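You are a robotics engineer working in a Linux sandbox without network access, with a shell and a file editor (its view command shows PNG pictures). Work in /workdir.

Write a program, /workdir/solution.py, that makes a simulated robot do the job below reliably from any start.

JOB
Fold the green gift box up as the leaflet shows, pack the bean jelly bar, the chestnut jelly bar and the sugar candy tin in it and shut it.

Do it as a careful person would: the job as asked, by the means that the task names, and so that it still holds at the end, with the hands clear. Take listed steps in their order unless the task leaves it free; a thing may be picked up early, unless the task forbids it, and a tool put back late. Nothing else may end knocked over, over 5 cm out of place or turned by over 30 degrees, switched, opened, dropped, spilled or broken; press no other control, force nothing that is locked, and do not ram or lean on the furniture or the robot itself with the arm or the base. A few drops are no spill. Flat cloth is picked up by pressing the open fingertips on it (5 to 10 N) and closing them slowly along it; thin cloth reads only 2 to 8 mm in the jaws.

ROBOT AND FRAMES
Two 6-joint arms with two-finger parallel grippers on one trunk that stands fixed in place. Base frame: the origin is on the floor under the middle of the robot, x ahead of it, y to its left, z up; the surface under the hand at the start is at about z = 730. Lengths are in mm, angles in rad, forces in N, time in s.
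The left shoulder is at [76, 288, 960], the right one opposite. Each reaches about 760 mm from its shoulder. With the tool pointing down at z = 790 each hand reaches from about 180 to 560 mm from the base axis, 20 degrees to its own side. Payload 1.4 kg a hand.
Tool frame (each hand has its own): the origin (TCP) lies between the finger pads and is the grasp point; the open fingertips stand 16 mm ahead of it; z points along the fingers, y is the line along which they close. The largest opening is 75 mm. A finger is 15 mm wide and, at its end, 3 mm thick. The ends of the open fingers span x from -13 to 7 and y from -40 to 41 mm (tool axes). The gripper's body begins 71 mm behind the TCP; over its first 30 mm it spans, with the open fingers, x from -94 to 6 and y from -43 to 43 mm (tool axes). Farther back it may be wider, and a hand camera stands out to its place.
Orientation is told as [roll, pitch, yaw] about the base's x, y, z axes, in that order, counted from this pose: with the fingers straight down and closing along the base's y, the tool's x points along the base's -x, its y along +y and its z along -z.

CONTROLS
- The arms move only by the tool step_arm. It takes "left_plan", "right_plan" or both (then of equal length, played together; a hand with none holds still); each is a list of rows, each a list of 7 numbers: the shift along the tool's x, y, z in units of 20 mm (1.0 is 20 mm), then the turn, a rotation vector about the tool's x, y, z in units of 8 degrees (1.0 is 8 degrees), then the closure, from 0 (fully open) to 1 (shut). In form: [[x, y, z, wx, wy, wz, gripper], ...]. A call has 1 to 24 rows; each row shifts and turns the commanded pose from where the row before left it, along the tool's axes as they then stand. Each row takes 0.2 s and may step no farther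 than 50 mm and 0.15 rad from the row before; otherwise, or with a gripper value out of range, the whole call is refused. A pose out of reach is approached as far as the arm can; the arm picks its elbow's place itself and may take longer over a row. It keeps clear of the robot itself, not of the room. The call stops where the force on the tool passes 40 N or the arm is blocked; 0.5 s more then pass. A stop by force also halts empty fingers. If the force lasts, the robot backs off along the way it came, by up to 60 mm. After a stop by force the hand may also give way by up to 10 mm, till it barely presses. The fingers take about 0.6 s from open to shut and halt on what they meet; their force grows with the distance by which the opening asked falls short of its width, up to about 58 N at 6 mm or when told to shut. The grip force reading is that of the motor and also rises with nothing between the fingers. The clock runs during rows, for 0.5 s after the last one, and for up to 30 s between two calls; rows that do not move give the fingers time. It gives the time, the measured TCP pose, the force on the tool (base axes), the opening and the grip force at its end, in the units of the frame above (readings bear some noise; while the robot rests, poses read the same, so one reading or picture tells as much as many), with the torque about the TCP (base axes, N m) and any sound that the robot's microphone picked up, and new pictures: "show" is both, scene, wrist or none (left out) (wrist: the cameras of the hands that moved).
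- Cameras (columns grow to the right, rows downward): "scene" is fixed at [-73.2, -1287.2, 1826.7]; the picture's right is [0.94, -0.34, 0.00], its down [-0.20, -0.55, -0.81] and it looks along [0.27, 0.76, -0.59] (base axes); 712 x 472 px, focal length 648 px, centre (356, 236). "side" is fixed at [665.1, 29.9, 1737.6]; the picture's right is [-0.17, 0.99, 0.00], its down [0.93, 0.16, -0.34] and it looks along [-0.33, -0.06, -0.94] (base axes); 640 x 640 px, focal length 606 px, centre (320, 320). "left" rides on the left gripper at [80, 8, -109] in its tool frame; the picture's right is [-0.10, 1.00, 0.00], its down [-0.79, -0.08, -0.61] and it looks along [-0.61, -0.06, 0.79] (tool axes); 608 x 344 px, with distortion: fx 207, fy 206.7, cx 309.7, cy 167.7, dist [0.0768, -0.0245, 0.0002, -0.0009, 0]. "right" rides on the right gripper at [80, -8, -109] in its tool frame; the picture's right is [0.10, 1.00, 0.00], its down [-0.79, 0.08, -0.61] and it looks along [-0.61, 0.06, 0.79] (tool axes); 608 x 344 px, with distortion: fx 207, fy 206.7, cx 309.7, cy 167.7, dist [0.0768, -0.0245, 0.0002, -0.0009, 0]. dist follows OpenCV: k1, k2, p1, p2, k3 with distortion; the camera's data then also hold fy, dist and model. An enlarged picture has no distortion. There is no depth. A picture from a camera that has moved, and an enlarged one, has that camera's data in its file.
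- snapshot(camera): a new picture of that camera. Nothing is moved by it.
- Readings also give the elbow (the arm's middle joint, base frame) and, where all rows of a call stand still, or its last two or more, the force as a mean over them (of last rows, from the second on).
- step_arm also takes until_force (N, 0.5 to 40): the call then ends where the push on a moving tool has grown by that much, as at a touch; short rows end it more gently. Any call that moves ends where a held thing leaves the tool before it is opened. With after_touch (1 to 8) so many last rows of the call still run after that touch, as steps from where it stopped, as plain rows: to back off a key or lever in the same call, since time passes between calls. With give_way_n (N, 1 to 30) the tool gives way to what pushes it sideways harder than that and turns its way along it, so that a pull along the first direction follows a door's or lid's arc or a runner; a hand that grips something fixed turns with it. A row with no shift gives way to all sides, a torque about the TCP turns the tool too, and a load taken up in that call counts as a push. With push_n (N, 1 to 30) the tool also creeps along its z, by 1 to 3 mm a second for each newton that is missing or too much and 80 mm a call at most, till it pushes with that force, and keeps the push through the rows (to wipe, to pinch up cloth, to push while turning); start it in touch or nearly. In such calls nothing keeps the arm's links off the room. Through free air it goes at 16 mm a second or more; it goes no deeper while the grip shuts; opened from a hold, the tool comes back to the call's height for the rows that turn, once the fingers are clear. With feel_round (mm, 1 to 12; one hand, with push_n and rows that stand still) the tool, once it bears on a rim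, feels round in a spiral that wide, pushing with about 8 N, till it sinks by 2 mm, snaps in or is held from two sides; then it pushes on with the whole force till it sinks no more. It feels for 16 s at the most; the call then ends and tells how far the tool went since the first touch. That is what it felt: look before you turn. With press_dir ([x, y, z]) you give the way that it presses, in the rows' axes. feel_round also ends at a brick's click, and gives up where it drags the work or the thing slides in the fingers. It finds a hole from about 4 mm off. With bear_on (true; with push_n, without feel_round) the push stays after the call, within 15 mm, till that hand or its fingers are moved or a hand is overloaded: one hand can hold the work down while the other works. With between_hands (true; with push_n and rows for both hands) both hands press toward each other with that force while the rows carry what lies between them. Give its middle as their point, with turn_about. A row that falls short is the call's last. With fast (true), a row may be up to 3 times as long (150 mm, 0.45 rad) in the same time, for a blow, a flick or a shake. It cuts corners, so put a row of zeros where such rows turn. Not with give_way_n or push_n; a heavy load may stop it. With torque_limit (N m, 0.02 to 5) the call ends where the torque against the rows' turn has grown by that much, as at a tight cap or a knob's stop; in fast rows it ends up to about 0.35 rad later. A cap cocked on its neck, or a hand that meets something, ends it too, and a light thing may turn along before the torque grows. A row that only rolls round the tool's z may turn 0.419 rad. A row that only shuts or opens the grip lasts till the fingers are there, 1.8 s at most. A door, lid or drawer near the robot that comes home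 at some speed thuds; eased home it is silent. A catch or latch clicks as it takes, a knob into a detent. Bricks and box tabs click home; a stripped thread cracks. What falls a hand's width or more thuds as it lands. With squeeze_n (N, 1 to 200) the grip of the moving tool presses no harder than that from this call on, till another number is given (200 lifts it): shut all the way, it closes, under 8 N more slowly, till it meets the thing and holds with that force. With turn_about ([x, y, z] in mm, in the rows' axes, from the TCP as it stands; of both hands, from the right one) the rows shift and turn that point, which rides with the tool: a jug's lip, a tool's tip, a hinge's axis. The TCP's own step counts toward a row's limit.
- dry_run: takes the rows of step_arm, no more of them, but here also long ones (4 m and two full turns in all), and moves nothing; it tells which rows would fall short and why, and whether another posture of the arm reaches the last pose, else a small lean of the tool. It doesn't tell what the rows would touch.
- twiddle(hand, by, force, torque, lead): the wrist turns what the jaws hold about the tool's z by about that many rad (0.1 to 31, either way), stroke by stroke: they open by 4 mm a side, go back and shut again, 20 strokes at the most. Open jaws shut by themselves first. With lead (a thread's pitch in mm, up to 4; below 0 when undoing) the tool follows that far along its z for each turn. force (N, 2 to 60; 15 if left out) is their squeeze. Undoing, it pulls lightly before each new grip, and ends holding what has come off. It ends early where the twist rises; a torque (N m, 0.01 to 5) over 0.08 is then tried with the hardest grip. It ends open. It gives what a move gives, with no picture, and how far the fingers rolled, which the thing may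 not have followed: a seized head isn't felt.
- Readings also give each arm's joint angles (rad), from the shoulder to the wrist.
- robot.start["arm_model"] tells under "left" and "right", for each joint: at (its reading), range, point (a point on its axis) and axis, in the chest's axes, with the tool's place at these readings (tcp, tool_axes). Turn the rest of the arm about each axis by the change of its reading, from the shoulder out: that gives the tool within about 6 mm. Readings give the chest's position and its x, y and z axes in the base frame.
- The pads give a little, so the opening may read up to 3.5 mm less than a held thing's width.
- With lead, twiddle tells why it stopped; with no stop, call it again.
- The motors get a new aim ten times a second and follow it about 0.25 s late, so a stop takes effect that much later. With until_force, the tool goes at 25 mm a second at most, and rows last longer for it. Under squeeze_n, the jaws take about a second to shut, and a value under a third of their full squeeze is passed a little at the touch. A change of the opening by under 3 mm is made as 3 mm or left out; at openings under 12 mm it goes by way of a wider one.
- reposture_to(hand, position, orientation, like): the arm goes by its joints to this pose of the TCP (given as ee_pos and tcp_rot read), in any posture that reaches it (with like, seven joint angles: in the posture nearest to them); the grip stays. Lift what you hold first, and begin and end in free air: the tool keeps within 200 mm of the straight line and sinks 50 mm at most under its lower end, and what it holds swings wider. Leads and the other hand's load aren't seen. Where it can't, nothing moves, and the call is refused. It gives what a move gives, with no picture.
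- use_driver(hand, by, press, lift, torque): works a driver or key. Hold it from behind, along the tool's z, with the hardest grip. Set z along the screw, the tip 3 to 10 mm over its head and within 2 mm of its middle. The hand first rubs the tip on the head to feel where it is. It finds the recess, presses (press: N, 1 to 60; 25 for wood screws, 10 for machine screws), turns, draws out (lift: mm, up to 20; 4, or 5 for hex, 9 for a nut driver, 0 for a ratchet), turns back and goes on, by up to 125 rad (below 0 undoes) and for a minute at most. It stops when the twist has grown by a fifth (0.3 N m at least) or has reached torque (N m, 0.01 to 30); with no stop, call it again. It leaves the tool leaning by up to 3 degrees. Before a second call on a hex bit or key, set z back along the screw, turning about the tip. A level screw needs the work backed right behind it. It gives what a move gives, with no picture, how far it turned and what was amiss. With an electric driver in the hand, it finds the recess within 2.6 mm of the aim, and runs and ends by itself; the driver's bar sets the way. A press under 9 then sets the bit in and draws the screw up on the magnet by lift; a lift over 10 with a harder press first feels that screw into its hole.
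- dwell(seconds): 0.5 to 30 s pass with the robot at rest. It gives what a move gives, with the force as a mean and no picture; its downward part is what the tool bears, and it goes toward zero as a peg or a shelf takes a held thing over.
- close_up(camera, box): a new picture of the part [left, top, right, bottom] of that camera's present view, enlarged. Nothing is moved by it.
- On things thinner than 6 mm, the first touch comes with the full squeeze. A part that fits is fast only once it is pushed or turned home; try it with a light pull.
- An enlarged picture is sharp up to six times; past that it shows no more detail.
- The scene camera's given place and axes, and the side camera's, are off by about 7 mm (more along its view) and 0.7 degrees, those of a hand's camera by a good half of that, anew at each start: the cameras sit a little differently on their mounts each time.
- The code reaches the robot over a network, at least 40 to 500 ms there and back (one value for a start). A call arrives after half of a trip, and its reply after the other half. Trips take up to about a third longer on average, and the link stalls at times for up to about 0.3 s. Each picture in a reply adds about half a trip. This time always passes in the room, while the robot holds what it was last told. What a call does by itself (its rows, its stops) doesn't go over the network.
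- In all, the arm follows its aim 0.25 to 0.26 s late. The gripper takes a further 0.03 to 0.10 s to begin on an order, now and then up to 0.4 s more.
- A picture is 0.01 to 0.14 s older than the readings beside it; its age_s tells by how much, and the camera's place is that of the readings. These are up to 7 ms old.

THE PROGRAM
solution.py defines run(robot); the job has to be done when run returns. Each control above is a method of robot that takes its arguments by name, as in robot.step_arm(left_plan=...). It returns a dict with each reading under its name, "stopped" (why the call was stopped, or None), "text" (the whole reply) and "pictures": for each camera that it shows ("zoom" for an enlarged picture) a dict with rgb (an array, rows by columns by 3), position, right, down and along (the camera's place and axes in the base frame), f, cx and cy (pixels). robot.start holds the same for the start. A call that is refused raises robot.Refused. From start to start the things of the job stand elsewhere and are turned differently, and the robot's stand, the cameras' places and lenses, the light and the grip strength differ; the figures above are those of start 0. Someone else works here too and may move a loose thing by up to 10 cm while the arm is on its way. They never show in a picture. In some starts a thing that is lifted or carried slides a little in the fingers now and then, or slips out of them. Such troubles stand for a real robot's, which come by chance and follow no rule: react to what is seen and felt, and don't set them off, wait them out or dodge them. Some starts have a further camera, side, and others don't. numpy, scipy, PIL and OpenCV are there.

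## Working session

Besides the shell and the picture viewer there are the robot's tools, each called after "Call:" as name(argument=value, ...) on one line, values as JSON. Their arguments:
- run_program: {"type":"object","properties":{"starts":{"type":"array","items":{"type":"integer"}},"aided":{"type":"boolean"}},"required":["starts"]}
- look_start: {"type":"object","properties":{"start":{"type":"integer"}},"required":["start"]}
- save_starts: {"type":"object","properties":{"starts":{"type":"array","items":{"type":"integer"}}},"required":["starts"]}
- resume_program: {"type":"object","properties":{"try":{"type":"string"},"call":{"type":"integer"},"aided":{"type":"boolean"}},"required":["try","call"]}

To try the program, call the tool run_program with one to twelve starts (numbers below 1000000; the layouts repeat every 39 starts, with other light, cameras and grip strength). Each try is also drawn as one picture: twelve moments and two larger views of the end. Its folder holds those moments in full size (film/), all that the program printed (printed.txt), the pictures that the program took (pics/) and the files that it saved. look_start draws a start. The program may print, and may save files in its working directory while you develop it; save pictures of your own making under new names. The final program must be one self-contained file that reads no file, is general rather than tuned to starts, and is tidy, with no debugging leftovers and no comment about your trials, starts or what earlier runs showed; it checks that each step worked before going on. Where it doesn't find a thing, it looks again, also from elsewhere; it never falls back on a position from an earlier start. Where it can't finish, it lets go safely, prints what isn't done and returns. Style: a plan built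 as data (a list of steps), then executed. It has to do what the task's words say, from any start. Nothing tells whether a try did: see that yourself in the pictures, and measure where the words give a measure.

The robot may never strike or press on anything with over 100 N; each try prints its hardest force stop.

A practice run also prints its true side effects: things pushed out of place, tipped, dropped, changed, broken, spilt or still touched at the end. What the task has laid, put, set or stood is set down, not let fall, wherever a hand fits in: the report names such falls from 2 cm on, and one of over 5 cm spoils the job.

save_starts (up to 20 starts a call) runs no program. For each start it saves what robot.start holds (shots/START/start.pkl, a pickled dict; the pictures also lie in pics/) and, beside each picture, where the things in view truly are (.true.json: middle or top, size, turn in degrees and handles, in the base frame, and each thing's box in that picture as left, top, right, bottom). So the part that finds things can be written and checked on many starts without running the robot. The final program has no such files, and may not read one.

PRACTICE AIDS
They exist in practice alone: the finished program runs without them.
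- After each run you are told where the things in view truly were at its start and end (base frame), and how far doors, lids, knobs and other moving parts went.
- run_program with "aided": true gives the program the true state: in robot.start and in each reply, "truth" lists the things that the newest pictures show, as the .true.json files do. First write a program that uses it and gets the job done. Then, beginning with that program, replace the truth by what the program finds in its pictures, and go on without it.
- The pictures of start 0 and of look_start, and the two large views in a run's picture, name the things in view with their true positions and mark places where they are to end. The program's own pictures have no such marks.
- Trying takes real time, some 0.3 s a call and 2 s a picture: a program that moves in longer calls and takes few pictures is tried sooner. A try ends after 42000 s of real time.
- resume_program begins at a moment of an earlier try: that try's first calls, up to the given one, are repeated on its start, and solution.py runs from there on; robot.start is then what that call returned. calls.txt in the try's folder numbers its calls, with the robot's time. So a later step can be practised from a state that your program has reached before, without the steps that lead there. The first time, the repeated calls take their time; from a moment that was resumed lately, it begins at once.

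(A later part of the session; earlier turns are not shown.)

Call:
run_program(starts=[9,16,10,2,5,4], aided=true)

```text
start 9: the program ran to its end; ended at 1265 s after 499 calls; force stops 0; side effects: none; picture: runs/073_start9/film.png
truly, at the start (base frame, mm): green gift box middle [271.0, 27.0, 731.0], turned -86.0 degrees; bean jelly bar middle [211.0, 274.0, 739.0], turned -25.0 degrees; green gift box inside top [273.0, 27.0, 733.0], turned -86.0 degrees; chestnut jelly bar middle [322.0, 267.0, 739.0], turned -43.0 degrees; sugar candy tin middle [329.0, -149.0, 739.0], turned -34.0 degrees; green gift box right side middle [278.0, -75.0, 731.0], turned to 0.0 degrees (shut 90.0, open 0.0); green gift box right back ear middle [356.0, -69.0, 731.0], turned to 0.0 degrees (shut 90.0, open 0.0); green gift box right front ear middle [196.0, -80.0, 731.0], turned to -0.0 degrees (shut 90.0, open 0.0); green gift box back wall middle [350.0, 32.0, 731.0], turned to -0.0 degrees (shut 90.0, open 0.0); green gift box front wall middle [191.0, 22.0, 731.0], turned to -0.0 degrees (shut 90.0, open 0.0); green gift box wall top middle [167.0, 20.0, 731.0], turned to -0.0 degrees (shut 90.0, open 0.0); green gift box inner wall middle [144.0, 19.0, 731.0], turned to -0.0 degrees (shut 90.0, open 0.0); green gift box right lid wing middle [433.0, -54.0, 731.0], turned to 0.0 degrees (shut 90.0, open 0.0); green gift box lid middle [425.0, 37.0, 731.0], turned to -0.0 degrees (shut 90.0, open 0.0); green gift box left side middle [264.0, 129.0, 731.0], turned to 0.0 degrees (shut 90.0, open 0.0); green gift box left back ear middle [343.0, 134.0, 731.0], turned to 0.0 degrees (shut 90.0, open 0.0)
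truly, at the end (base frame, mm): green gift box middle [435.0, 116.0, 731.0], turned 177.0 degrees; bean jelly bar middle [463.0, 94.0, 742.0], turned -3.0 degrees; green gift box inside top [435.0, 115.0, 733.0], turned 177.0 degrees; chestnut jelly bar middle [464.0, 133.0, 742.0], turned -3.0 degrees; sugar candy tin middle [397.0, 116.0, 742.0], turned -28.0 degrees; green gift box wall top middle [438.0, 172.0, 772.0], turned to 90.7 degrees (shut 90.0, open 0.0); green gift box back wall middle [432.0, 56.0, 752.0], turned to 87.2 degrees (shut 90.0, open 0.0); green gift box front wall middle [438.0, 176.0, 752.0], turned to 89.3 degrees (shut 90.0, open 0.0); green gift box inner wall middle [437.0, 169.0, 752.0], turned to 88.3 degrees (shut 90.0, open 0.0); green gift box lid middle [435.0, 109.0, 769.0], turned to 96.3 degrees (shut 90.0, open 0.0); green gift box left back ear middle [490.0, 58.0, 752.0], turned to 89.3 degrees (shut 90.0, open 0.0); green gift box lid flap middle [437.0, 164.0, 750.0], turned to 83.1 degrees (shut 90.0, open 0.0); green gift box right front ear middle [382.0, 175.0, 752.0], turned to 89.5 degrees (shut 90.0, open 0.0); green gift box left front ear middle [493.0, 170.0, 752.0], turned to 89.5 degrees (shut 90.0, open 0.0); green gift box right back ear middle [374.0, 63.0, 752.0], turned to 89.3 degrees (shut 90.0, open 0.0); green gift box left lid wing middle [511.0, 107.0, 754.0], turned to 93.6 degrees (shut 90.0, open 0.0)
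truly, parts that move: green gift box right side turns from 90 (shut) to 0 (open) degrees: 0 at the start, 0 to 143.6 on the way, 89.7 at the end; green gift box right back ear turns from 90 (shut) to 0 (open) degrees: 0 at the start, -21.6 to 152.8 on the way, 89.3 at the end; green gift box right front ear turns from 90 (shut) to 0 (open) degrees: -0 at the start, -21.6 to 148.1 on the way, 89.5 at the end; green gift box back wall turns from 90 (shut) to 0 (open) degrees: -0 at the start, -1.1 to 90.6 on the way, 87.2 at the end; green gift box front wall turns from 90 (shut) to 0 (open) degrees: -0 at the start, -0 to 90.6 on the way, 89.3 at the end; green gift box wall top turns from 90 (shut) to 0 (open) degrees: -0 at the start, -0 to 90.9 on the way, 90.7 at the end; green gift box inner wall turns from 90 (shut) to 0 (open) degrees: -0 at the start, -0 to 109.7 on the way, 88.3 at the end; green gift box right lid wing turns from 90 (shut) to 0 (open) degrees: 0 at the start, 0 to 154.6 on the way, 91.6 at the end

start 16: the program ran to its end; ended at 1156 s after 462 calls; force stops 0; side effects: none; picture: runs/073_start16/film.png
truly, at the start (base frame, mm): green gift box middle [322.0, 27.0, 731.0], turned -109.0 degrees; bean jelly bar middle [241.0, 302.0, 739.0], turned 149.0 degrees; green gift box inside top [324.0, 26.0, 733.0], turned -109.0 degrees; chestnut jelly bar middle [401.0, 359.0, 739.0], turned -171.0 degrees; sugar candy tin middle [350.0, -218.0, 739.0], turned 16.0 degrees; green gift box right side middle [290.0, -70.0, 731.0], turned to 0.0 degrees (shut 90.0, open 0.0); green gift box right front ear middle [213.0, -44.0, 731.0], turned to -0.0 degrees (shut 90.0, open 0.0); green gift box front wall middle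 [247.0, 52.0, 731.0], turned to -0.0 degrees (shut 90.0, open 0.0); green gift box right back ear middle [365.0, -95.0, 731.0], turned to 0.0 degrees (shut 90.0, open 0.0); green gift box wall top middle [224.0, 60.0, 731.0], turned to -0.0 degrees (shut 90.0, open 0.0); green gift box left front ear middle [278.0, 149.0, 731.0], turned to -0.0 degrees (shut 90.0, open 0.0); green gift box inner wall middle [202.0, 67.0, 731.0], turned to 0.0 degrees (shut 90.0, open 0.0); green gift box back wall middle [398.0, 1.0, 731.0], turned to -0.0 degrees (shut 90.0, open 0.0); green gift box left side middle [355.0, 123.0, 731.0], turned to 0.0 degrees (shut 90.0, open 0.0); green gift box right lid wing middle [441.0, -111.0, 731.0], turned to 0.0 degrees (shut 90.0, open 0.0); green gift box lid middle [469.0, -23.0, 731.0], turned to -0.0 degrees (shut 90.0, open 0.0)
truly, at the end (base frame, mm): green gift box middle [393.0, 78.0, 731.0], turned -172.0 degrees; bean jelly bar middle [424.0, 60.0, 742.0], turned -171.0 degrees; green gift box inside top [393.0, 76.0, 733.0], turned -172.0 degrees; chestnut jelly bar middle [418.0, 98.0, 742.0], turned -173.0 degrees; sugar candy tin middle [355.0, 69.0, 742.0], turned 53.0 degrees; green gift box lid flap middle [400.0, 25.0, 882.0], turned to 26.6 degrees (shut 90.0, open 0.0); green gift box lid middle [403.0, 5.0, 817.0], turned to 50.3 degrees (shut 90.0, open 0.0); green gift box left lid wing middle [476.0, 30.0, 816.0], turned to 95.0 degrees (shut 90.0, open 0.0); green gift box right lid wing middle [325.0, 9.0, 816.0], turned to 91.5 degrees (shut 90.0, open 0.0); green gift box wall top middle [385.0, 133.0, 773.0], turned to 86.2 degrees (shut 90.0, open 0.0); green gift box back wall middle [403.0, 6.0,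 748.0], turned to 51.4 degrees (shut 90.0, open 0.0); green gift box front wall middle [384.0, 136.0, 752.0], turned to 89.3 degrees (shut 90.0, open 0.0); green gift box inner wall middle [385.0, 129.0, 753.0], turned to 92.8 degrees (shut 90.0, open 0.0); green gift box left back ear middle [459.0, 30.0, 752.0], turned to 88.0 degrees (shut 90.0, open 0.0); green gift box right back ear middle [343.0, 14.0, 752.0], turned to 89.5 degrees (shut 90.0, open 0.0); green gift box left front ear middle [441.0, 141.0, 752.0], turned to 89.5 degrees (shut 90.0, open 0.0)
truly, parts that move: green gift box right side turns from 90 (shut) to 0 (open) degrees: 0 at the start, -0.1 to 143.2 on the way, 90.2 at the end; green gift box right front ear turns from 90 (shut) to 0 (open) degrees: -0 at the start, -20.6 to 144.8 on the way, 89.5 at the end; green gift box front wall turns from 90 (shut) to 0 (open) degrees: -0 at the start, -0.3 to 90 on the way, 89.3 at the end; green gift box right back ear turns from 90 (shut) to 0 (open) degrees: 0 at the start, -20.5 to 155.2 on the way, 89.5 at the end; green gift box wall top turns from 90 (shut) to 0 (open) degrees: -0 at the start, -0 to 92.7 on the way, 86.2 at the end; green gift box left front ear turns from 90 (shut) to 0 (open) degrees: -0 at the start, -7.6 to 149.1 on the way, 89.5 at the end; green gift box inner wall turns from 90 (shut) to 0 (open) degrees: 0 at the start, 0 to 110.3 on the way, 92.8 at the end; green gift box back wall turns from 90 (shut) to 0 (open) degrees: -0 at the start, -1.3 to 90.6 on the way, 51.4 at the end

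start 10: the program ran to its end; ended at 1219 s after 510 calls; force stops 1, the hardest at 40 N; side effects: none; picture: runs/073_start10/film.png
truly, at the start (base frame, mm): green gift box middle [486.0, 63.0, 731.0], turned 83.0 degrees; bean jelly bar middle [499.0, 284.0, 739.0], turned -82.0 degrees; green gift box inside top [484.0, 64.0, 733.0], turned 83.0 degrees; chestnut jelly bar middle [592.0, 258.0, 739.0], turned 74.0 degrees; sugar candy tin middle [509.0, -166.0, 739.0], turned 121.0 degrees; green gift box left lid wing middle [319.0, -9.0, 731.0], turned to 0.0 degrees (shut 90.0, open 0.0); green gift box left back ear middle [395.0, -28.0, 731.0], turned to 0.0 degrees (shut 90.0, open 0.0); green gift box lid middle [333.0, 82.0, 731.0], turned to -0.0 degrees (shut 90.0, open 0.0); green gift box left side middle [474.0, -38.0, 731.0], turned to 0.0 degrees (shut 90.0, open 0.0); green gift box back wall middle [407.0, 73.0, 731.0], turned to -0.0 degrees (shut 90.0, open 0.0); green gift box lid flap middle [263.0, 91.0, 731.0], turned to -0.0 degrees (shut 90.0, open 0.0); green gift box left front ear middle [554.0, -48.0, 731.0], turned to -0.0 degrees (shut 90.0, open 0.0); green gift box right lid wing middle [342.0, 174.0, 731.0], turned to 0.0 degrees (shut 90.0, open 0.0); green gift box right back ear middle [420.0, 174.0, 731.0], turned to 0.0 degrees (shut 90.0, open 0.0); green gift box front wall middle [565.0, 54.0, 731.0], turned to -0.0 degrees (shut 90.0, open 0.0); green gift box right side middle [498.0, 165.0, 731.0], turned to -0.0 degrees (shut 90.0, open 0.0)
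truly, at the end (base frame, mm): green gift box middle [419.0, 100.0, 731.0], turned 166.0 degrees; bean jelly bar middle [439.0, 73.0, 742.0], turned -14.0 degrees; green gift box inside top [419.0, 98.0, 733.0], turned 166.0 degrees; chestnut jelly bar middle [451.0, 111.0, 742.0], turned 165.0 degrees; green gift box wall top middle [433.0, 154.0, 773.0], turned to 90.3 degrees (shut 90.0, open 0.0); green gift box right front ear middle [378.0, 167.0, 752.0], turned to 89.5 degrees (shut 90.0, open 0.0); green gift box front wall middle [433.0, 158.0, 752.0], turned to 89.3 degrees (shut 90.0, open 0.0); green gift box inner wall middle [432.0, 151.0, 752.0], turned to 88.7 degrees (shut 90.0, open 0.0); green gift box lid middle [418.0, 93.0, 769.0], turned to 96.1 degrees (shut 90.0, open 0.0); green gift box back wall middle [405.0, 42.0, 752.0], turned to 87.2 degrees (shut 90.0, open 0.0); green gift box left back ear middle [463.0, 32.0, 752.0], turned to 89.3 degrees (shut 90.0, open 0.0); green gift box lid flap middle [431.0, 146.0, 750.0], turned to 83.3 degrees (shut 90.0, open 0.0); green gift box left lid wing middle [491.0, 77.0, 754.0], turned to 96.7 degrees (shut 90.0, open 0.0); green gift box right lid wing middle [345.0, 112.0, 754.0], turned to 98.6 degrees (shut 90.0, open 0.0); green gift box right side middle [340.0, 119.0, 752.0], turned to 89.8 degrees (shut 90.0, open 0.0); green gift box left front ear middle [487.0, 141.0, 752.0], turned to 89.5 degrees (shut 90.0, open 0.0)
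truly, parts that move: green gift box left lid wing turns from 90 (shut) to 0 (open) degrees: 0 at the start, -0.1 to 163.5 on the way, 96.7 at the end; green gift box left back ear turns from 90 (shut) to 0 (open) degrees: 0 at the start, -12.4 to 147.6 on the way, 89.3 at the end; green gift box lid turns from 90 (shut) to 0 (open) degrees: -0 at the start, -1.3 to 96.2 on the way, 96.1 at the end; green gift box left side turns from 90 (shut) to 0 (open) degrees: 0 at the start, 0 to 140.2 on the way, 89.2 at the end; green gift box back wall turns from 90 (shut) to 0 (open) degrees: -0 at the start, -0.4 to 90.7 on the way, 87.2 at the end; green gift box lid flap turns from 90 (shut) to 0 (open) degrees: -0 at the start, -0 to 109.9 on the way, 83.3 at the end; green gift box left front ear turns from 90 (shut) to 0 (open) degrees: -0 at the start, -12.4 to 148.7 on the way, 89.5 at the end; green gift box right lid wing turns from 90 (shut) to 0 (open) degrees: 0 at the start, -2.5 to 166.9 on the way, 98.6 at the end

start 2: the program ran to its end; ended at 1159 s after 485 calls; force stops 0; side effects: none; picture: runs/073_start2/film.png
truly, at the start (base frame, mm): green gift box middle [261.0, 85.0, 731.0], turned -112.0 degrees; bean jelly bar middle [236.0, 272.0, 739.0], turned -22.0 degrees; green gift box inside top [263.0, 85.0, 733.0], turned -112.0 degrees; chestnut jelly bar middle [360.0, 344.0, 739.0], turned 177.0 degrees; sugar candy tin middle [241.0, -150.0, 739.0], turned -16.0 degrees; green gift box right side middle [222.0, -9.0, 731.0], turned to 0.0 degrees (shut 90.0, open 0.0); green gift box right back ear middle [296.0, -39.0, 731.0], turned to 0.0 degrees (shut 90.0, open 0.0); green gift box back wall middle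 [335.0, 55.0, 731.0], turned to -0.0 degrees (shut 90.0, open 0.0); green gift box right front ear middle [147.0, 22.0, 731.0], turned to -0.0 degrees (shut 90.0, open 0.0); green gift box right lid wing middle [371.0, -59.0, 731.0], turned to 0.0 degrees (shut 90.0, open 0.0); green gift box front wall middle [187.0, 116.0, 731.0], turned to -0.0 degrees (shut 90.0, open 0.0); green gift box lid middle [404.0, 27.0, 731.0], turned to -0.0 degrees (shut 90.0, open 0.0); green gift box wall top middle [165.0, 125.0, 731.0], turned to -0.0 degrees (shut 90.0, open 0.0); green gift box inner wall middle [144.0, 134.0, 731.0], turned to -0.0 degrees (shut 90.0, open 0.0); green gift box left side middle [300.0, 180.0, 731.0], turned to 0.0 degrees (shut 90.0, open 0.0); green gift box left back ear middle [373.0, 150.0, 731.0], turned to 0.0 degrees (shut 90.0, open 0.0)
truly, at the end (base frame, mm): green gift box middle [411.0, 96.0, 731.0], turned 176.0 degrees; green gift box inside top [411.0, 94.0, 733.0], turned 176.0 degrees; chestnut jelly bar middle [439.0, 110.0, 742.0], turned 176.0 degrees; sugar candy tin middle [370.0, 94.0, 742.0], turned -131.0 degrees; green gift box wall top middle [415.0, 152.0, 773.0], turned to 80.6 degrees (shut 90.0, open 0.0); green gift box lid middle [411.0, 89.0, 771.0], turned to 94.4 degrees (shut 90.0, open 0.0); green gift box back wall middle [407.0, 36.0, 752.0], turned to 87.0 degrees (shut 90.0, open 0.0); green gift box front wall middle [415.0, 155.0, 752.0], turned to 89.4 degrees (shut 90.0, open 0.0); green gift box inner wall middle [414.0, 148.0, 753.0], turned to 98.3 degrees (shut 90.0, open 0.0); green gift box lid flap middle [414.0, 144.0, 753.0], turned to 85.0 degrees (shut 90.0, open 0.0); green gift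 box left back ear middle [466.0, 36.0, 752.0], turned to 89.3 degrees (shut 90.0, open 0.0); green gift box right front ear middle [359.0, 155.0, 752.0], turned to 89.5 degrees (shut 90.0, open 0.0); green gift box right back ear middle [350.0, 44.0, 752.0], turned to 89.3 degrees (shut 90.0, open 0.0); green gift box left front ear middle [470.0, 148.0, 752.0], turned to 89.5 degrees (shut 90.0, open 0.0); green gift box left lid wing middle [487.0, 86.0, 756.0], turned to 94.7 degrees (shut 90.0, open 0.0); green gift box left side middle [493.0, 91.0, 752.0], turned to 89.8 degrees (shut 90.0, open 0.0)
truly, parts that move: green gift box right side turns from 90 (shut) to 0 (open) degrees: 0 at the start, -0.1 to 145 on the way, 89.3 at the end; green gift box right back ear turns from 90 (shut) to 0 (open) degrees: 0 at the start, -25.5 to 152.4 on the way, 89.3 at the end; green gift box back wall turns from 90 (shut) to 0 (open) degrees: -0 at the start, -1.6 to 90.6 on the way, 87 at the end; green gift box right front ear turns from 90 (shut) to 0 (open) degrees: -0 at the start, -25.5 to 146.9 on the way, 89.5 at the end; green gift box right lid wing turns from 90 (shut) to 0 (open) degrees: 0 at the start, 0 to 159.8 on the way, 95.2 at the end; green gift box front wall turns from 90 (shut) to 0 (open) degrees: -0 at the start, -0 to 90.6 on the way, 89.4 at the end; green gift box lid turns from 90 (shut) to 0 (open) degrees: -0 at the start, -2.3 to 94.6 on the way, 94.4 at the end; green gift box wall top turns from 90 (shut) to 0 (open) degrees: -0 at the start, -0 to 96.5 on the way, 80.6 at the end

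start 5: the program ran to its end; ended at 1102 s after 450 calls; force stops 0; side effects: none; picture: runs/073_start5/film.png
truly, at the start (base frame, mm): green gift box middle [426.0, 49.0, 731.0], turned -78.0 degrees; bean jelly bar middle [460.0, 351.0, 739.0], turned 149.0 degrees; green gift box inside top [428.0, 49.0, 733.0], turned -78.0 degrees; chestnut jelly bar middle [532.0, 250.0, 739.0], turned -55.0 degrees; sugar candy tin middle [545.0, -149.0, 739.0], turned -22.0 degrees; green gift box inner wall middle [301.0, 23.0, 731.0], turned to -0.0 degrees (shut 90.0, open 0.0); green gift box right front ear middle [367.0, -67.0, 731.0], turned to -0.0 degrees (shut 90.0, open 0.0); green gift box wall top middle [325.0, 28.0, 731.0], turned to -0.0 degrees (shut 90.0, open 0.0); green gift box front wall middle [348.0, 33.0, 731.0], turned to -0.0 degrees (shut 90.0, open 0.0); green gift box right side middle [447.0, -51.0, 731.0], turned to 0.0 degrees (shut 90.0, open 0.0); green gift box left front ear middle [326.0, 132.0, 731.0], turned to -0.0 degrees (shut 90.0, open 0.0); green gift box left side middle [405.0, 149.0, 731.0], turned to 0.0 degrees (shut 90.0, open 0.0); green gift box right back ear middle [524.0, -35.0, 731.0], turned to 0.0 degrees (shut 90.0, open 0.0); green gift box back wall middle [504.0, 65.0, 731.0], turned to -0.0 degrees (shut 90.0, open 0.0); green gift box left back ear middle [483.0, 165.0, 731.0], turned to 0.0 degrees (shut 90.0, open 0.0); green gift box right lid wing middle [598.0, -9.0, 731.0], turned to 0.0 degrees (shut 90.0, open 0.0)
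truly, at the end (base frame, mm): green gift box middle [417.0, 90.0, 731.0], turned 166.0 degrees; green gift box inside top [417.0, 88.0, 733.0], turned 166.0 degrees; chestnut jelly bar middle [449.0, 99.0, 742.0], turned -14.0 degrees; sugar candy tin middle [376.0, 96.0, 742.0], turned 64.0 degrees; green gift box wall top middle [431.0, 144.0, 772.0], turned to 92.9 degrees (shut 90.0, open 0.0); green gift box right front ear middle [377.0, 158.0, 752.0], turned to 89.5 degrees (shut 90.0, open 0.0); green gift box front wall middle [432.0, 147.0, 752.0], turned to 89.3 degrees (shut 90.0, open 0.0); green gift box inner wall middle [430.0, 140.0, 752.0], turned to 86.1 degrees (shut 90.0, open 0.0); green gift box lid middle [416.0, 83.0, 769.0], turned to 96.2 degrees (shut 90.0, open 0.0); green gift box left back ear middle [460.0, 21.0, 752.0], turned to 89.3 degrees (shut 90.0, open 0.0); green gift box back wall middle [403.0, 31.0, 752.0], turned to 87.2 degrees (shut 90.0, open 0.0); green gift box lid flap middle [429.0, 136.0, 750.0], turned to 83.2 degrees (shut 90.0, open 0.0); green gift box left lid wing middle [489.0, 66.0, 754.0], turned to 97.5 degrees (shut 90.0, open 0.0); green gift box left front ear middle [485.0, 131.0, 752.0], turned to 89.5 degrees (shut 90.0, open 0.0); green gift box right lid wing middle [344.0, 103.0, 754.0], turned to 98.2 degrees (shut 90.0, open 0.0); green gift box right side middle [338.0, 110.0, 752.0], turned to 89.8 degrees (shut 90.0, open 0.0)
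truly, parts that move: green gift box inner wall turns from 90 (shut) to 0 (open) degrees: -0 at the start, -0 to 109.2 on the way, 86.1 at the end; green gift box right front ear turns from 90 (shut) to 0 (open) degrees: -0 at the start, -17.1 to 146.3 on the way, 89.5 at the end; green gift box wall top turns from 90 (shut) to 0 (open) degrees: -0 at the start, -0 to 96.8 on the way, 92.9 at the end; green gift box front wall turns from 90 (shut) to 0 (open) degrees: -0 at the start, -0 to 90.6 on the way, 89.3 at the end; green gift box right side turns from 90 (shut) to 0 (open) degrees: 0 at the start, -0.3 to 141.9 on the way, 89.8 at the end; green gift box left front ear turns from 90 (shut) to 0 (open) degrees: -0 at the start, -12 to 147.4 on the way, 89.5 at the end; green gift box left side turns from 90 (shut) to 0 (open) degrees: 0 at the start, 0 to 140 on the way, 89.6 at the end; green gift box right back ear turns from 90 (shut) to 0 (open) degrees: 0 at the start, -17.1 to 157.6 on the way, 89.3 at the end

start 4: the program ran to its end; ended at 1498 s after 543 calls; force stops 0; side effects: none; picture: runs/073_start4/film.png
truly, at the start (base frame, mm): green gift box middle [463.0, -90.0, 731.0], turned 168.0 degrees; bean jelly bar middle [300.0, 18.0, 739.0], turned 117.0 degrees; green gift box inside top [462.0, -92.0, 733.0], turned 168.0 degrees; chestnut jelly bar middle [417.0, 242.0, 739.0], turned -51.0 degrees; sugar candy tin middle [275.0, -147.0, 739.0], turned 42.0 degrees; green gift box right back ear middle [346.0, -146.0, 731.0], turned to 0.0 degrees (shut 90.0, open 0.0); green gift box right side middle [363.0, -69.0, 731.0], turned to 0.0 degrees (shut 90.0, open 0.0); green gift box right lid wing middle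 [340.0, -225.0, 731.0], turned to 0.0 degrees (shut 90.0, open 0.0); green gift box right front ear middle [380.0, 10.0, 731.0], turned to -0.0 degrees (shut 90.0, open 0.0); green gift box back wall middle [446.0, -168.0, 731.0], turned to -0.0 degrees (shut 90.0, open 0.0); green gift box lid middle [430.0, -241.0, 731.0], turned to -0.0 degrees (shut 90.0, open 0.0); green gift box inner wall middle [489.0, 34.0, 731.0], turned to 0.0 degrees (shut 90.0, open 0.0); green gift box front wall middle [479.0, -12.0, 731.0], turned to -0.0 degrees (shut 90.0, open 0.0); green gift box wall top middle [484.0, 11.0, 731.0], turned to -0.0 degrees (shut 90.0, open 0.0); green gift box lid flap middle [416.0, -310.0, 731.0], turned to 0.0 degrees (shut 90.0, open 0.0); green gift box left back ear middle [546.0, -189.0, 731.0], turned to 0.0 degrees (shut 90.0, open 0.0)
truly, at the end (base frame, mm): green gift box middle [431.0, 114.0, 731.0], turned 168.0 degrees; bean jelly bar middle [455.0, 88.0, 742.0], turned 168.0 degrees; green gift box inside top [431.0, 112.0, 733.0], turned 168.0 degrees; chestnut jelly bar middle [461.0, 126.0, 742.0], turned -12.0 degrees; sugar candy tin middle [394.0, 119.0, 742.0], turned 89.0 degrees; green gift box wall top middle [443.0, 169.0, 773.0], turned to 80.3 degrees (shut 90.0, open 0.0); green gift box inner wall middle [442.0, 165.0, 753.0], turned to 98.6 degrees (shut 90.0, open 0.0); green gift box front wall middle [443.0, 172.0, 752.0], turned to 89.4 degrees (shut 90.0, open 0.0); green gift box right front ear middle [388.0, 180.0, 752.0], turned to 89.5 degrees (shut 90.0, open 0.0); green gift box lid flap middle [441.0, 160.0, 750.0], turned to 83.2 degrees (shut 90.0, open 0.0); green gift box lid middle [430.0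, 107.0, 769.0], turned to 96.3 degrees (shut 90.0, open 0.0); green gift box back wall middle [419.0, 55.0, 752.0], turned to 87.2 degrees (shut 90.0, open 0.0); green gift box left back ear middle [477.0, 47.0, 752.0], turned to 89.4 degrees (shut 90.0, open 0.0); green gift box left front ear middle [497.0, 157.0, 752.0], turned to 89.5 degrees (shut 90.0, open 0.0); green gift box right lid wing middle [357.0, 123.0, 754.0], turned to 96.7 degrees (shut 90.0, open 0.0); green gift box right side middle [352.0, 130.0, 752.0], turned to 90.1 degrees (shut 90.0, open 0.0)
truly, parts that move: green gift box right back ear turns from 90 (shut) to 0 (open) degrees: 0 at the start, -19.5 to 155.9 on the way, 89.3 at the end; green gift box right side turns from 90 (shut) to 0 (open) degrees: 0 at the start, -0.1 to 142.8 on the way, 90.1 at the end; green gift box right lid wing turns from 90 (shut) to 0 (open) degrees: 0 at the start, -0.1 to 164.4 on the way, 96.7 at the end; green gift box right front ear turns from 90 (shut) to 0 (open) degrees: -0 at the start, -19.5 to 148 on the way, 89.5 at the end; green gift box back wall turns from 90 (shut) to 0 (open) degrees: -0 at the start, -2 to 90.6 on the way, 87.2 at the end; green gift box lid turns from 90 (shut) to 0 (open) degrees: -0 at the start, -1.1 to 96.3 on the way, 96.3 at the end; green gift box inner wall turns from 90 (shut) to 0 (open) degrees: 0 at the start, -0.1 to 101.1 on the way, 98.6 at the end; green gift box front wall turns from 90 (shut) to 0 (open) degrees: -0 at the start, -0.1 to 91 on the way, 89.4 at the end
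```

```bash
cd /workdir; cp -r src tmp/src_073; cat s.py; for s in 9 16 10 2 5 4; do ./s.py 073_start$s | grep -vE "^(set|find box|pack|lay) .*" | sed -E 's/ \|[0-9]+ [0-9]+\/[0-9]+ \[[^]]*\] -?[0-9]+//; s/ zoom.*//; s/stopped in row [0-9]+ \((.)[a-z]+ hand\): the held thing left the tool/held/g' | cut -c1-200 | tr '\n' ';' | sed 's/fold //g;s/loosen /~/g;s/left /l./g;s/right /r./g'; echo; done
```

```text
#!/usr/bin/env python3
# s.py DIR [from call] [to call]: compact log; one line per step, only angles that changed or disagree anew
import sys,re
lo,hi=(list(map(int,sys.argv[2:]))+[0,9999][len(sys.argv)-2:])[:2]
prev={};out=[];n=0
for l in open(f'/workdir/runs/{sys.argv[1]}/log.txt'):
    l=l.rstrip()
    if l.startswith('      .'): continue
    l=re.sub(r'\.0?([], )])',r'\1',l.replace('array',''));l=re.sub(r' +',' ',l).replace('[ ','[').replace('([','[').replace('])',']').strip()
    if l.startswith('>'):
        n=int(re.search(r'@(\d+)',l)[1]);l='\n'+re.sub(r' t\d+$','',l[2:]).replace(' the','').replace(' box within reach','').replace('move sweets out of way','aside')
    elif l.startswith('look'):
        t=l.split();keep=[]
        for w in t[1:]:
            m=re.fullmatch(r'([A-Z]+)(-?\d+)(?:\((-?\d+)\))?',w)
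            if m:
                v=(int(m[2]),int(m[3] or m[2]));p=prev.get(m[1],(0,0))
                if max(abs(v[0]-p[0]),abs(v[1]-p[1]))<4: continue
                prev[m[1]]=v
            keep.append(w)
        l=' |'+re.sub(r' d\[.*?\]-?[01] t0','',' '.join(keep))
    else: l=' '+re.sub(r'out of reach, approached as far as the arm can: |; the commanded pose is now the measured one','',l)[:150]
    if lo<=n<=hi: out.append(l)
print(sys.argv[1],''.join(out))
073_start9 ;~l.side @92 dry ['8, 9, 10 '] LS8(12);~r.side @101 LS12(16) RS7;l.side @112 LS84;r.side @135 RS15;r.side @147 RS86 RFE-9 RBE-9;l.front ear @172 LS77 LFE88;r.front ear @182 RS82 RFE87;l.back ear @192 LBE92;r.back ear @202 RBE89;~front wall @212 FW9 RS87;l.side @225 LS84;roll front wall in @235 !! 241 held !! 257 heard: click, click FW90 WT50(91) IW50(88) LS91;~l.lid wing @277 LW13;~r.lid wing @286 RW12;l.lid wing @299 dry ['16 ', '9, 16 '] LW96;r.lid wing @314 RW93;~back wall @330 BW6 LID5(0);lid flap @343 dry ['10, 11 '] FLAP64;back wall @370 dry ['14, 15, 16, 17 '] dry ['14, 15, 16, 17 '] dry ['14, 15 '] dry ['13, 14 '] dry ['14, 15, 16, 17 '] dry ['15 '] !! 379 held FW75(89) BW40 LBE99(90) RS91 |389 291/102 [418 113] ;shut box @442;
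073_start16 ;~l.side @81 LS9;~r.side @90 dry ['1 ', '1 '] dry ['8, 9 '] LS13 RS6;l.side @99 LS83 LW-4;r.side @119 dry ['5 '] RS24;r.side @130 RS86 RFE-9 RBE-9;l.front ear @155 LS75 LFE88;r.front ear @165 RS82 RFE85;l.back ear @175 LBE92;r.back ear @185 RBE90 RW4;~front wall @195 FW9 RS86;l.side @208 LS83;roll front wall in @221 !! 236 heard: click, click FW91 WT50(86) IW49(93) LS90 LFE84(90) RFE96(90);~l.lid wing @255 LW10(14);~r.lid wing @264 RW12;l.lid wing @277 LW97;r.lid wing @292 LID5(0) RW93;~back wall @308 BW6;lid flap @321 FLAP59;back wall @344 dry ['14, 15, 16, 17 '] dry ['14, 15, 16, 17 '] dry ['15, 16 '] BW37 FLAP55;shut box @408;
073_start10 ;find bean jelly bar @31 sweet 73 bean [544 368] 97 bench [-309 12] ([11, 2], -1, 0, 739);~l.side @153 LS8;l.side @162 LS20;l.side @173 LS84;r.side @198 RS84;l.front ear @221 LS79 LFE87;r.front ear @231 RS80 RFE85;l.back ear @241 LS69 LBE88;r.back ear @251 RBE95;~front wall @261 FW11 RS84;l.side @274 LS85;roll front wall in @288 !! 294 stopped in row 20 (l.hand): the force on the tool passed its limit at 40 N (the readings are from after the stop) !! 297 held !! 310 heard: click, click FW89 WT49(90);~l.lid wing @331 LW15;l.lid wing @340 LW99 RW4;r.lid wing @355 RW99;~back wall @372 BW7 LID5(0);lid flap @385 FLAP60;back wall @398 !! 407 held BW36(39) FLAP54;shut box @464;
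073_start2 ;~l.side @81 LS9;~r.side @90 dry ['8, 9 ', '11, 12 '] dry ['8, 9 '] dry ['8, 9 '] dry ['7, 8, 9, 10 '] !! 92 r.hand row 8 (row 8: the arm would meet the robot's body; short by 7 mm and 0.017 rad) LS14 RS;l.side @100 LS84;r.side @125 RS21;r.side @138 RS87 RFE-12 RBE-12;l.front ear @163 LS78 LFE88;r.front ear @173 RS83 RFE86;l.back ear @183 LS74 LBE93;r.back ear @193 RBE89;~front wall @203 !! 205 l.hand row 7 (row 7: the arm would meet the robot's body; short by 4 mm and 0.017 rad) FW9 RS88;l.side @217 LS84;roll front wall in @226 !! 233 held !! 241 heard: click, click FW90 WT50(80) IW50(98) LS90 RFE85(90);~l.lid wing @262 LW10(14);~r.lid wing @271 LBE89 RW13;l.lid wing @284 LW96;r.lid wing @300 RW54;r.lid wing @316 RW95;~back wall @328 BW6 LID5(0);lid flap @341 FLAP69;back wall @366 !! 375 held BW39;shut box @432;
073_start5 ;~l.side @86 LS9;l.side @95 LS24;l.side @107 LS84;r.side @132 RS85 RFE-6 RBE-6;l.front ear @157 LS78 LFE87;r.front ear @167 RS80 RFE85;l.back ear @177 LBE92;r.back ear @187 RBE92;~front wall @197 FW11 RS85;l.side @210 LS85;roll front wall in @219 !! 227 held !! 230 held !! 252 heard: click, click FW89 WT49(93) IW49(86) LS91 RS92 RFE85(90);~l.lid wing @272 LW13;l.lid wing @281 LW100;r.lid wing @296 RW99;~back wall @314 BW6 LID6(0);lid flap @327 BW7(10) FLAP60;back wall @340 dry ['15, 16 '] BW34(37);shut box @403;
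073_start4 ;~l.side @87 LS13;~r.side @96 !! 98 r.hand row 10 (row 10: the arm would meet the robot's body; short by 4 mm and 0.017 rad) RS5 RBE4(0);~r.side @106 dry ['8, 9 '] dry ['1 '] LS17;~r.side @115 dry ['8, 9 '] dry ['1 '];~r.side @124 dry ['8, 9 '] dry ['1 '] dry ['1, 2 ', '1, 2 '];l.side @141 LS84 RS9 RBE3(0);r.side @165 RS17;r.side @175 RS85 RFE-9 RBE-8;l.front ear @200 LS78 LFE88;r.front ear @210 RFE86;l.back ear @220 LBE93;r.back ear @230 RBE92;~front wall @240 FW11;l.side @253 LS85;roll front wall in @262 !! 277 heard: click, click FW89 WT49(80) IW49(99) LS89 RS89 RFE87(90);~l.lid wing @296 LW13;~r.lid wing @305 RW9;l.lid wing @318 dry ['9 '] LW92;r.lid wing @332 RW19;r.lid wing @346 RW98;~back wall @361 BW7 LID5(0);lid flap @374 dry ['10, 11 '] FLAP60;back wall @387 dry ['14 '] dry ['15, 16, 17 '] dry ['14, 15, 16, 17 '] dry ['14, 15, 16, 17 '] !! 396 held BW34(40) LID10(1) FLAP53(58) LBE89;shut box @453;shut box @480;
```

```bash
cd /workdir; wc -l src/*.py; ./s.py 073_start16 395 460
```

```text
  109 src/a_geom.py
  146 src/b_arm.py
  113 src/c_blank.py
  304 src/d_vision.py
  127 src/e_scene.py
  216 src/f_rig.py
  204 src/g_bench.py
  168 src/h_pack.py
  317 src/i_fold.py
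  121 src/j_plan.py
 1825 total
073_start16 
shut box @408 zoom 412 [393, 77, 732], -82, 0) LFE90 LS89 RS90 RW92 FW89 WT86 RFE90 IW93 LW96 FLAP56 zoom 415 [393, 77, 731], -82, 0) LFE90 RBE91 LBE90 FW89 WT86 RFE90 IW93 BW91 LW96 LID63 FLAP56 zoom 417 [393, 77, 731], -82, 0) LS89 RBE91 RW92 LBE90 FW89 WT86 IW93 BW91 LW96 LID62 FLAP56 zoom 419 [393, 78, 731], -82, 0) LFE90 RBE91 LBE90 FW89 WT86 RFE90 IW93 BW89 LW96 LID62 FLAP82 zoom 421 [393, 78, 731], -82, 0) LFE90 RBE91 LBE90 FW89 WT86 RFE90 IW93 BW84 LW96 LID68 FLAP92 zoom 423 [393, 78, 731], -82, 0) LFE90 RBE89 LBE89 FW89 WT86 RFE90 IW93 BW85 LW95 LID78 FLAP84 zoom 425 [393, 78, 731], -82, 0) LFE90 RBE89 LBE89 FW89 WT86 RFE90 IW93 BW85 LW95 LID78 FLAP83 zoom 427 [393, 78, 731], -82, 0) LFE90 RBE89 LBE89 FW89 WT86 RFE90 IW93 BW85 LW95 LID78 FLAP83 zoom 430 [393, 78, 731], -82, 0) LFE90 RBE90 RW92 LBE90 FW89 WT86 IW93 BW87 LW95 LID80 FLAP26 zoom 432 [393, 78, 731], -82, 0) LFE90 RW92 LBE88 FW89 WT86 RFE90 IW93 BW77 LW95 LID63 FLAP26 |435 348/215 [380 78] -82 BW84(51) LID89(50) FLAP52(27) END @435 t1144 zoom 436 [393, 78, 731], -82, 0) LFE90 RBE90 RW92 LBE88 FW89 WT86 IW93 BW51 LW95 LID50 FLAP27
```

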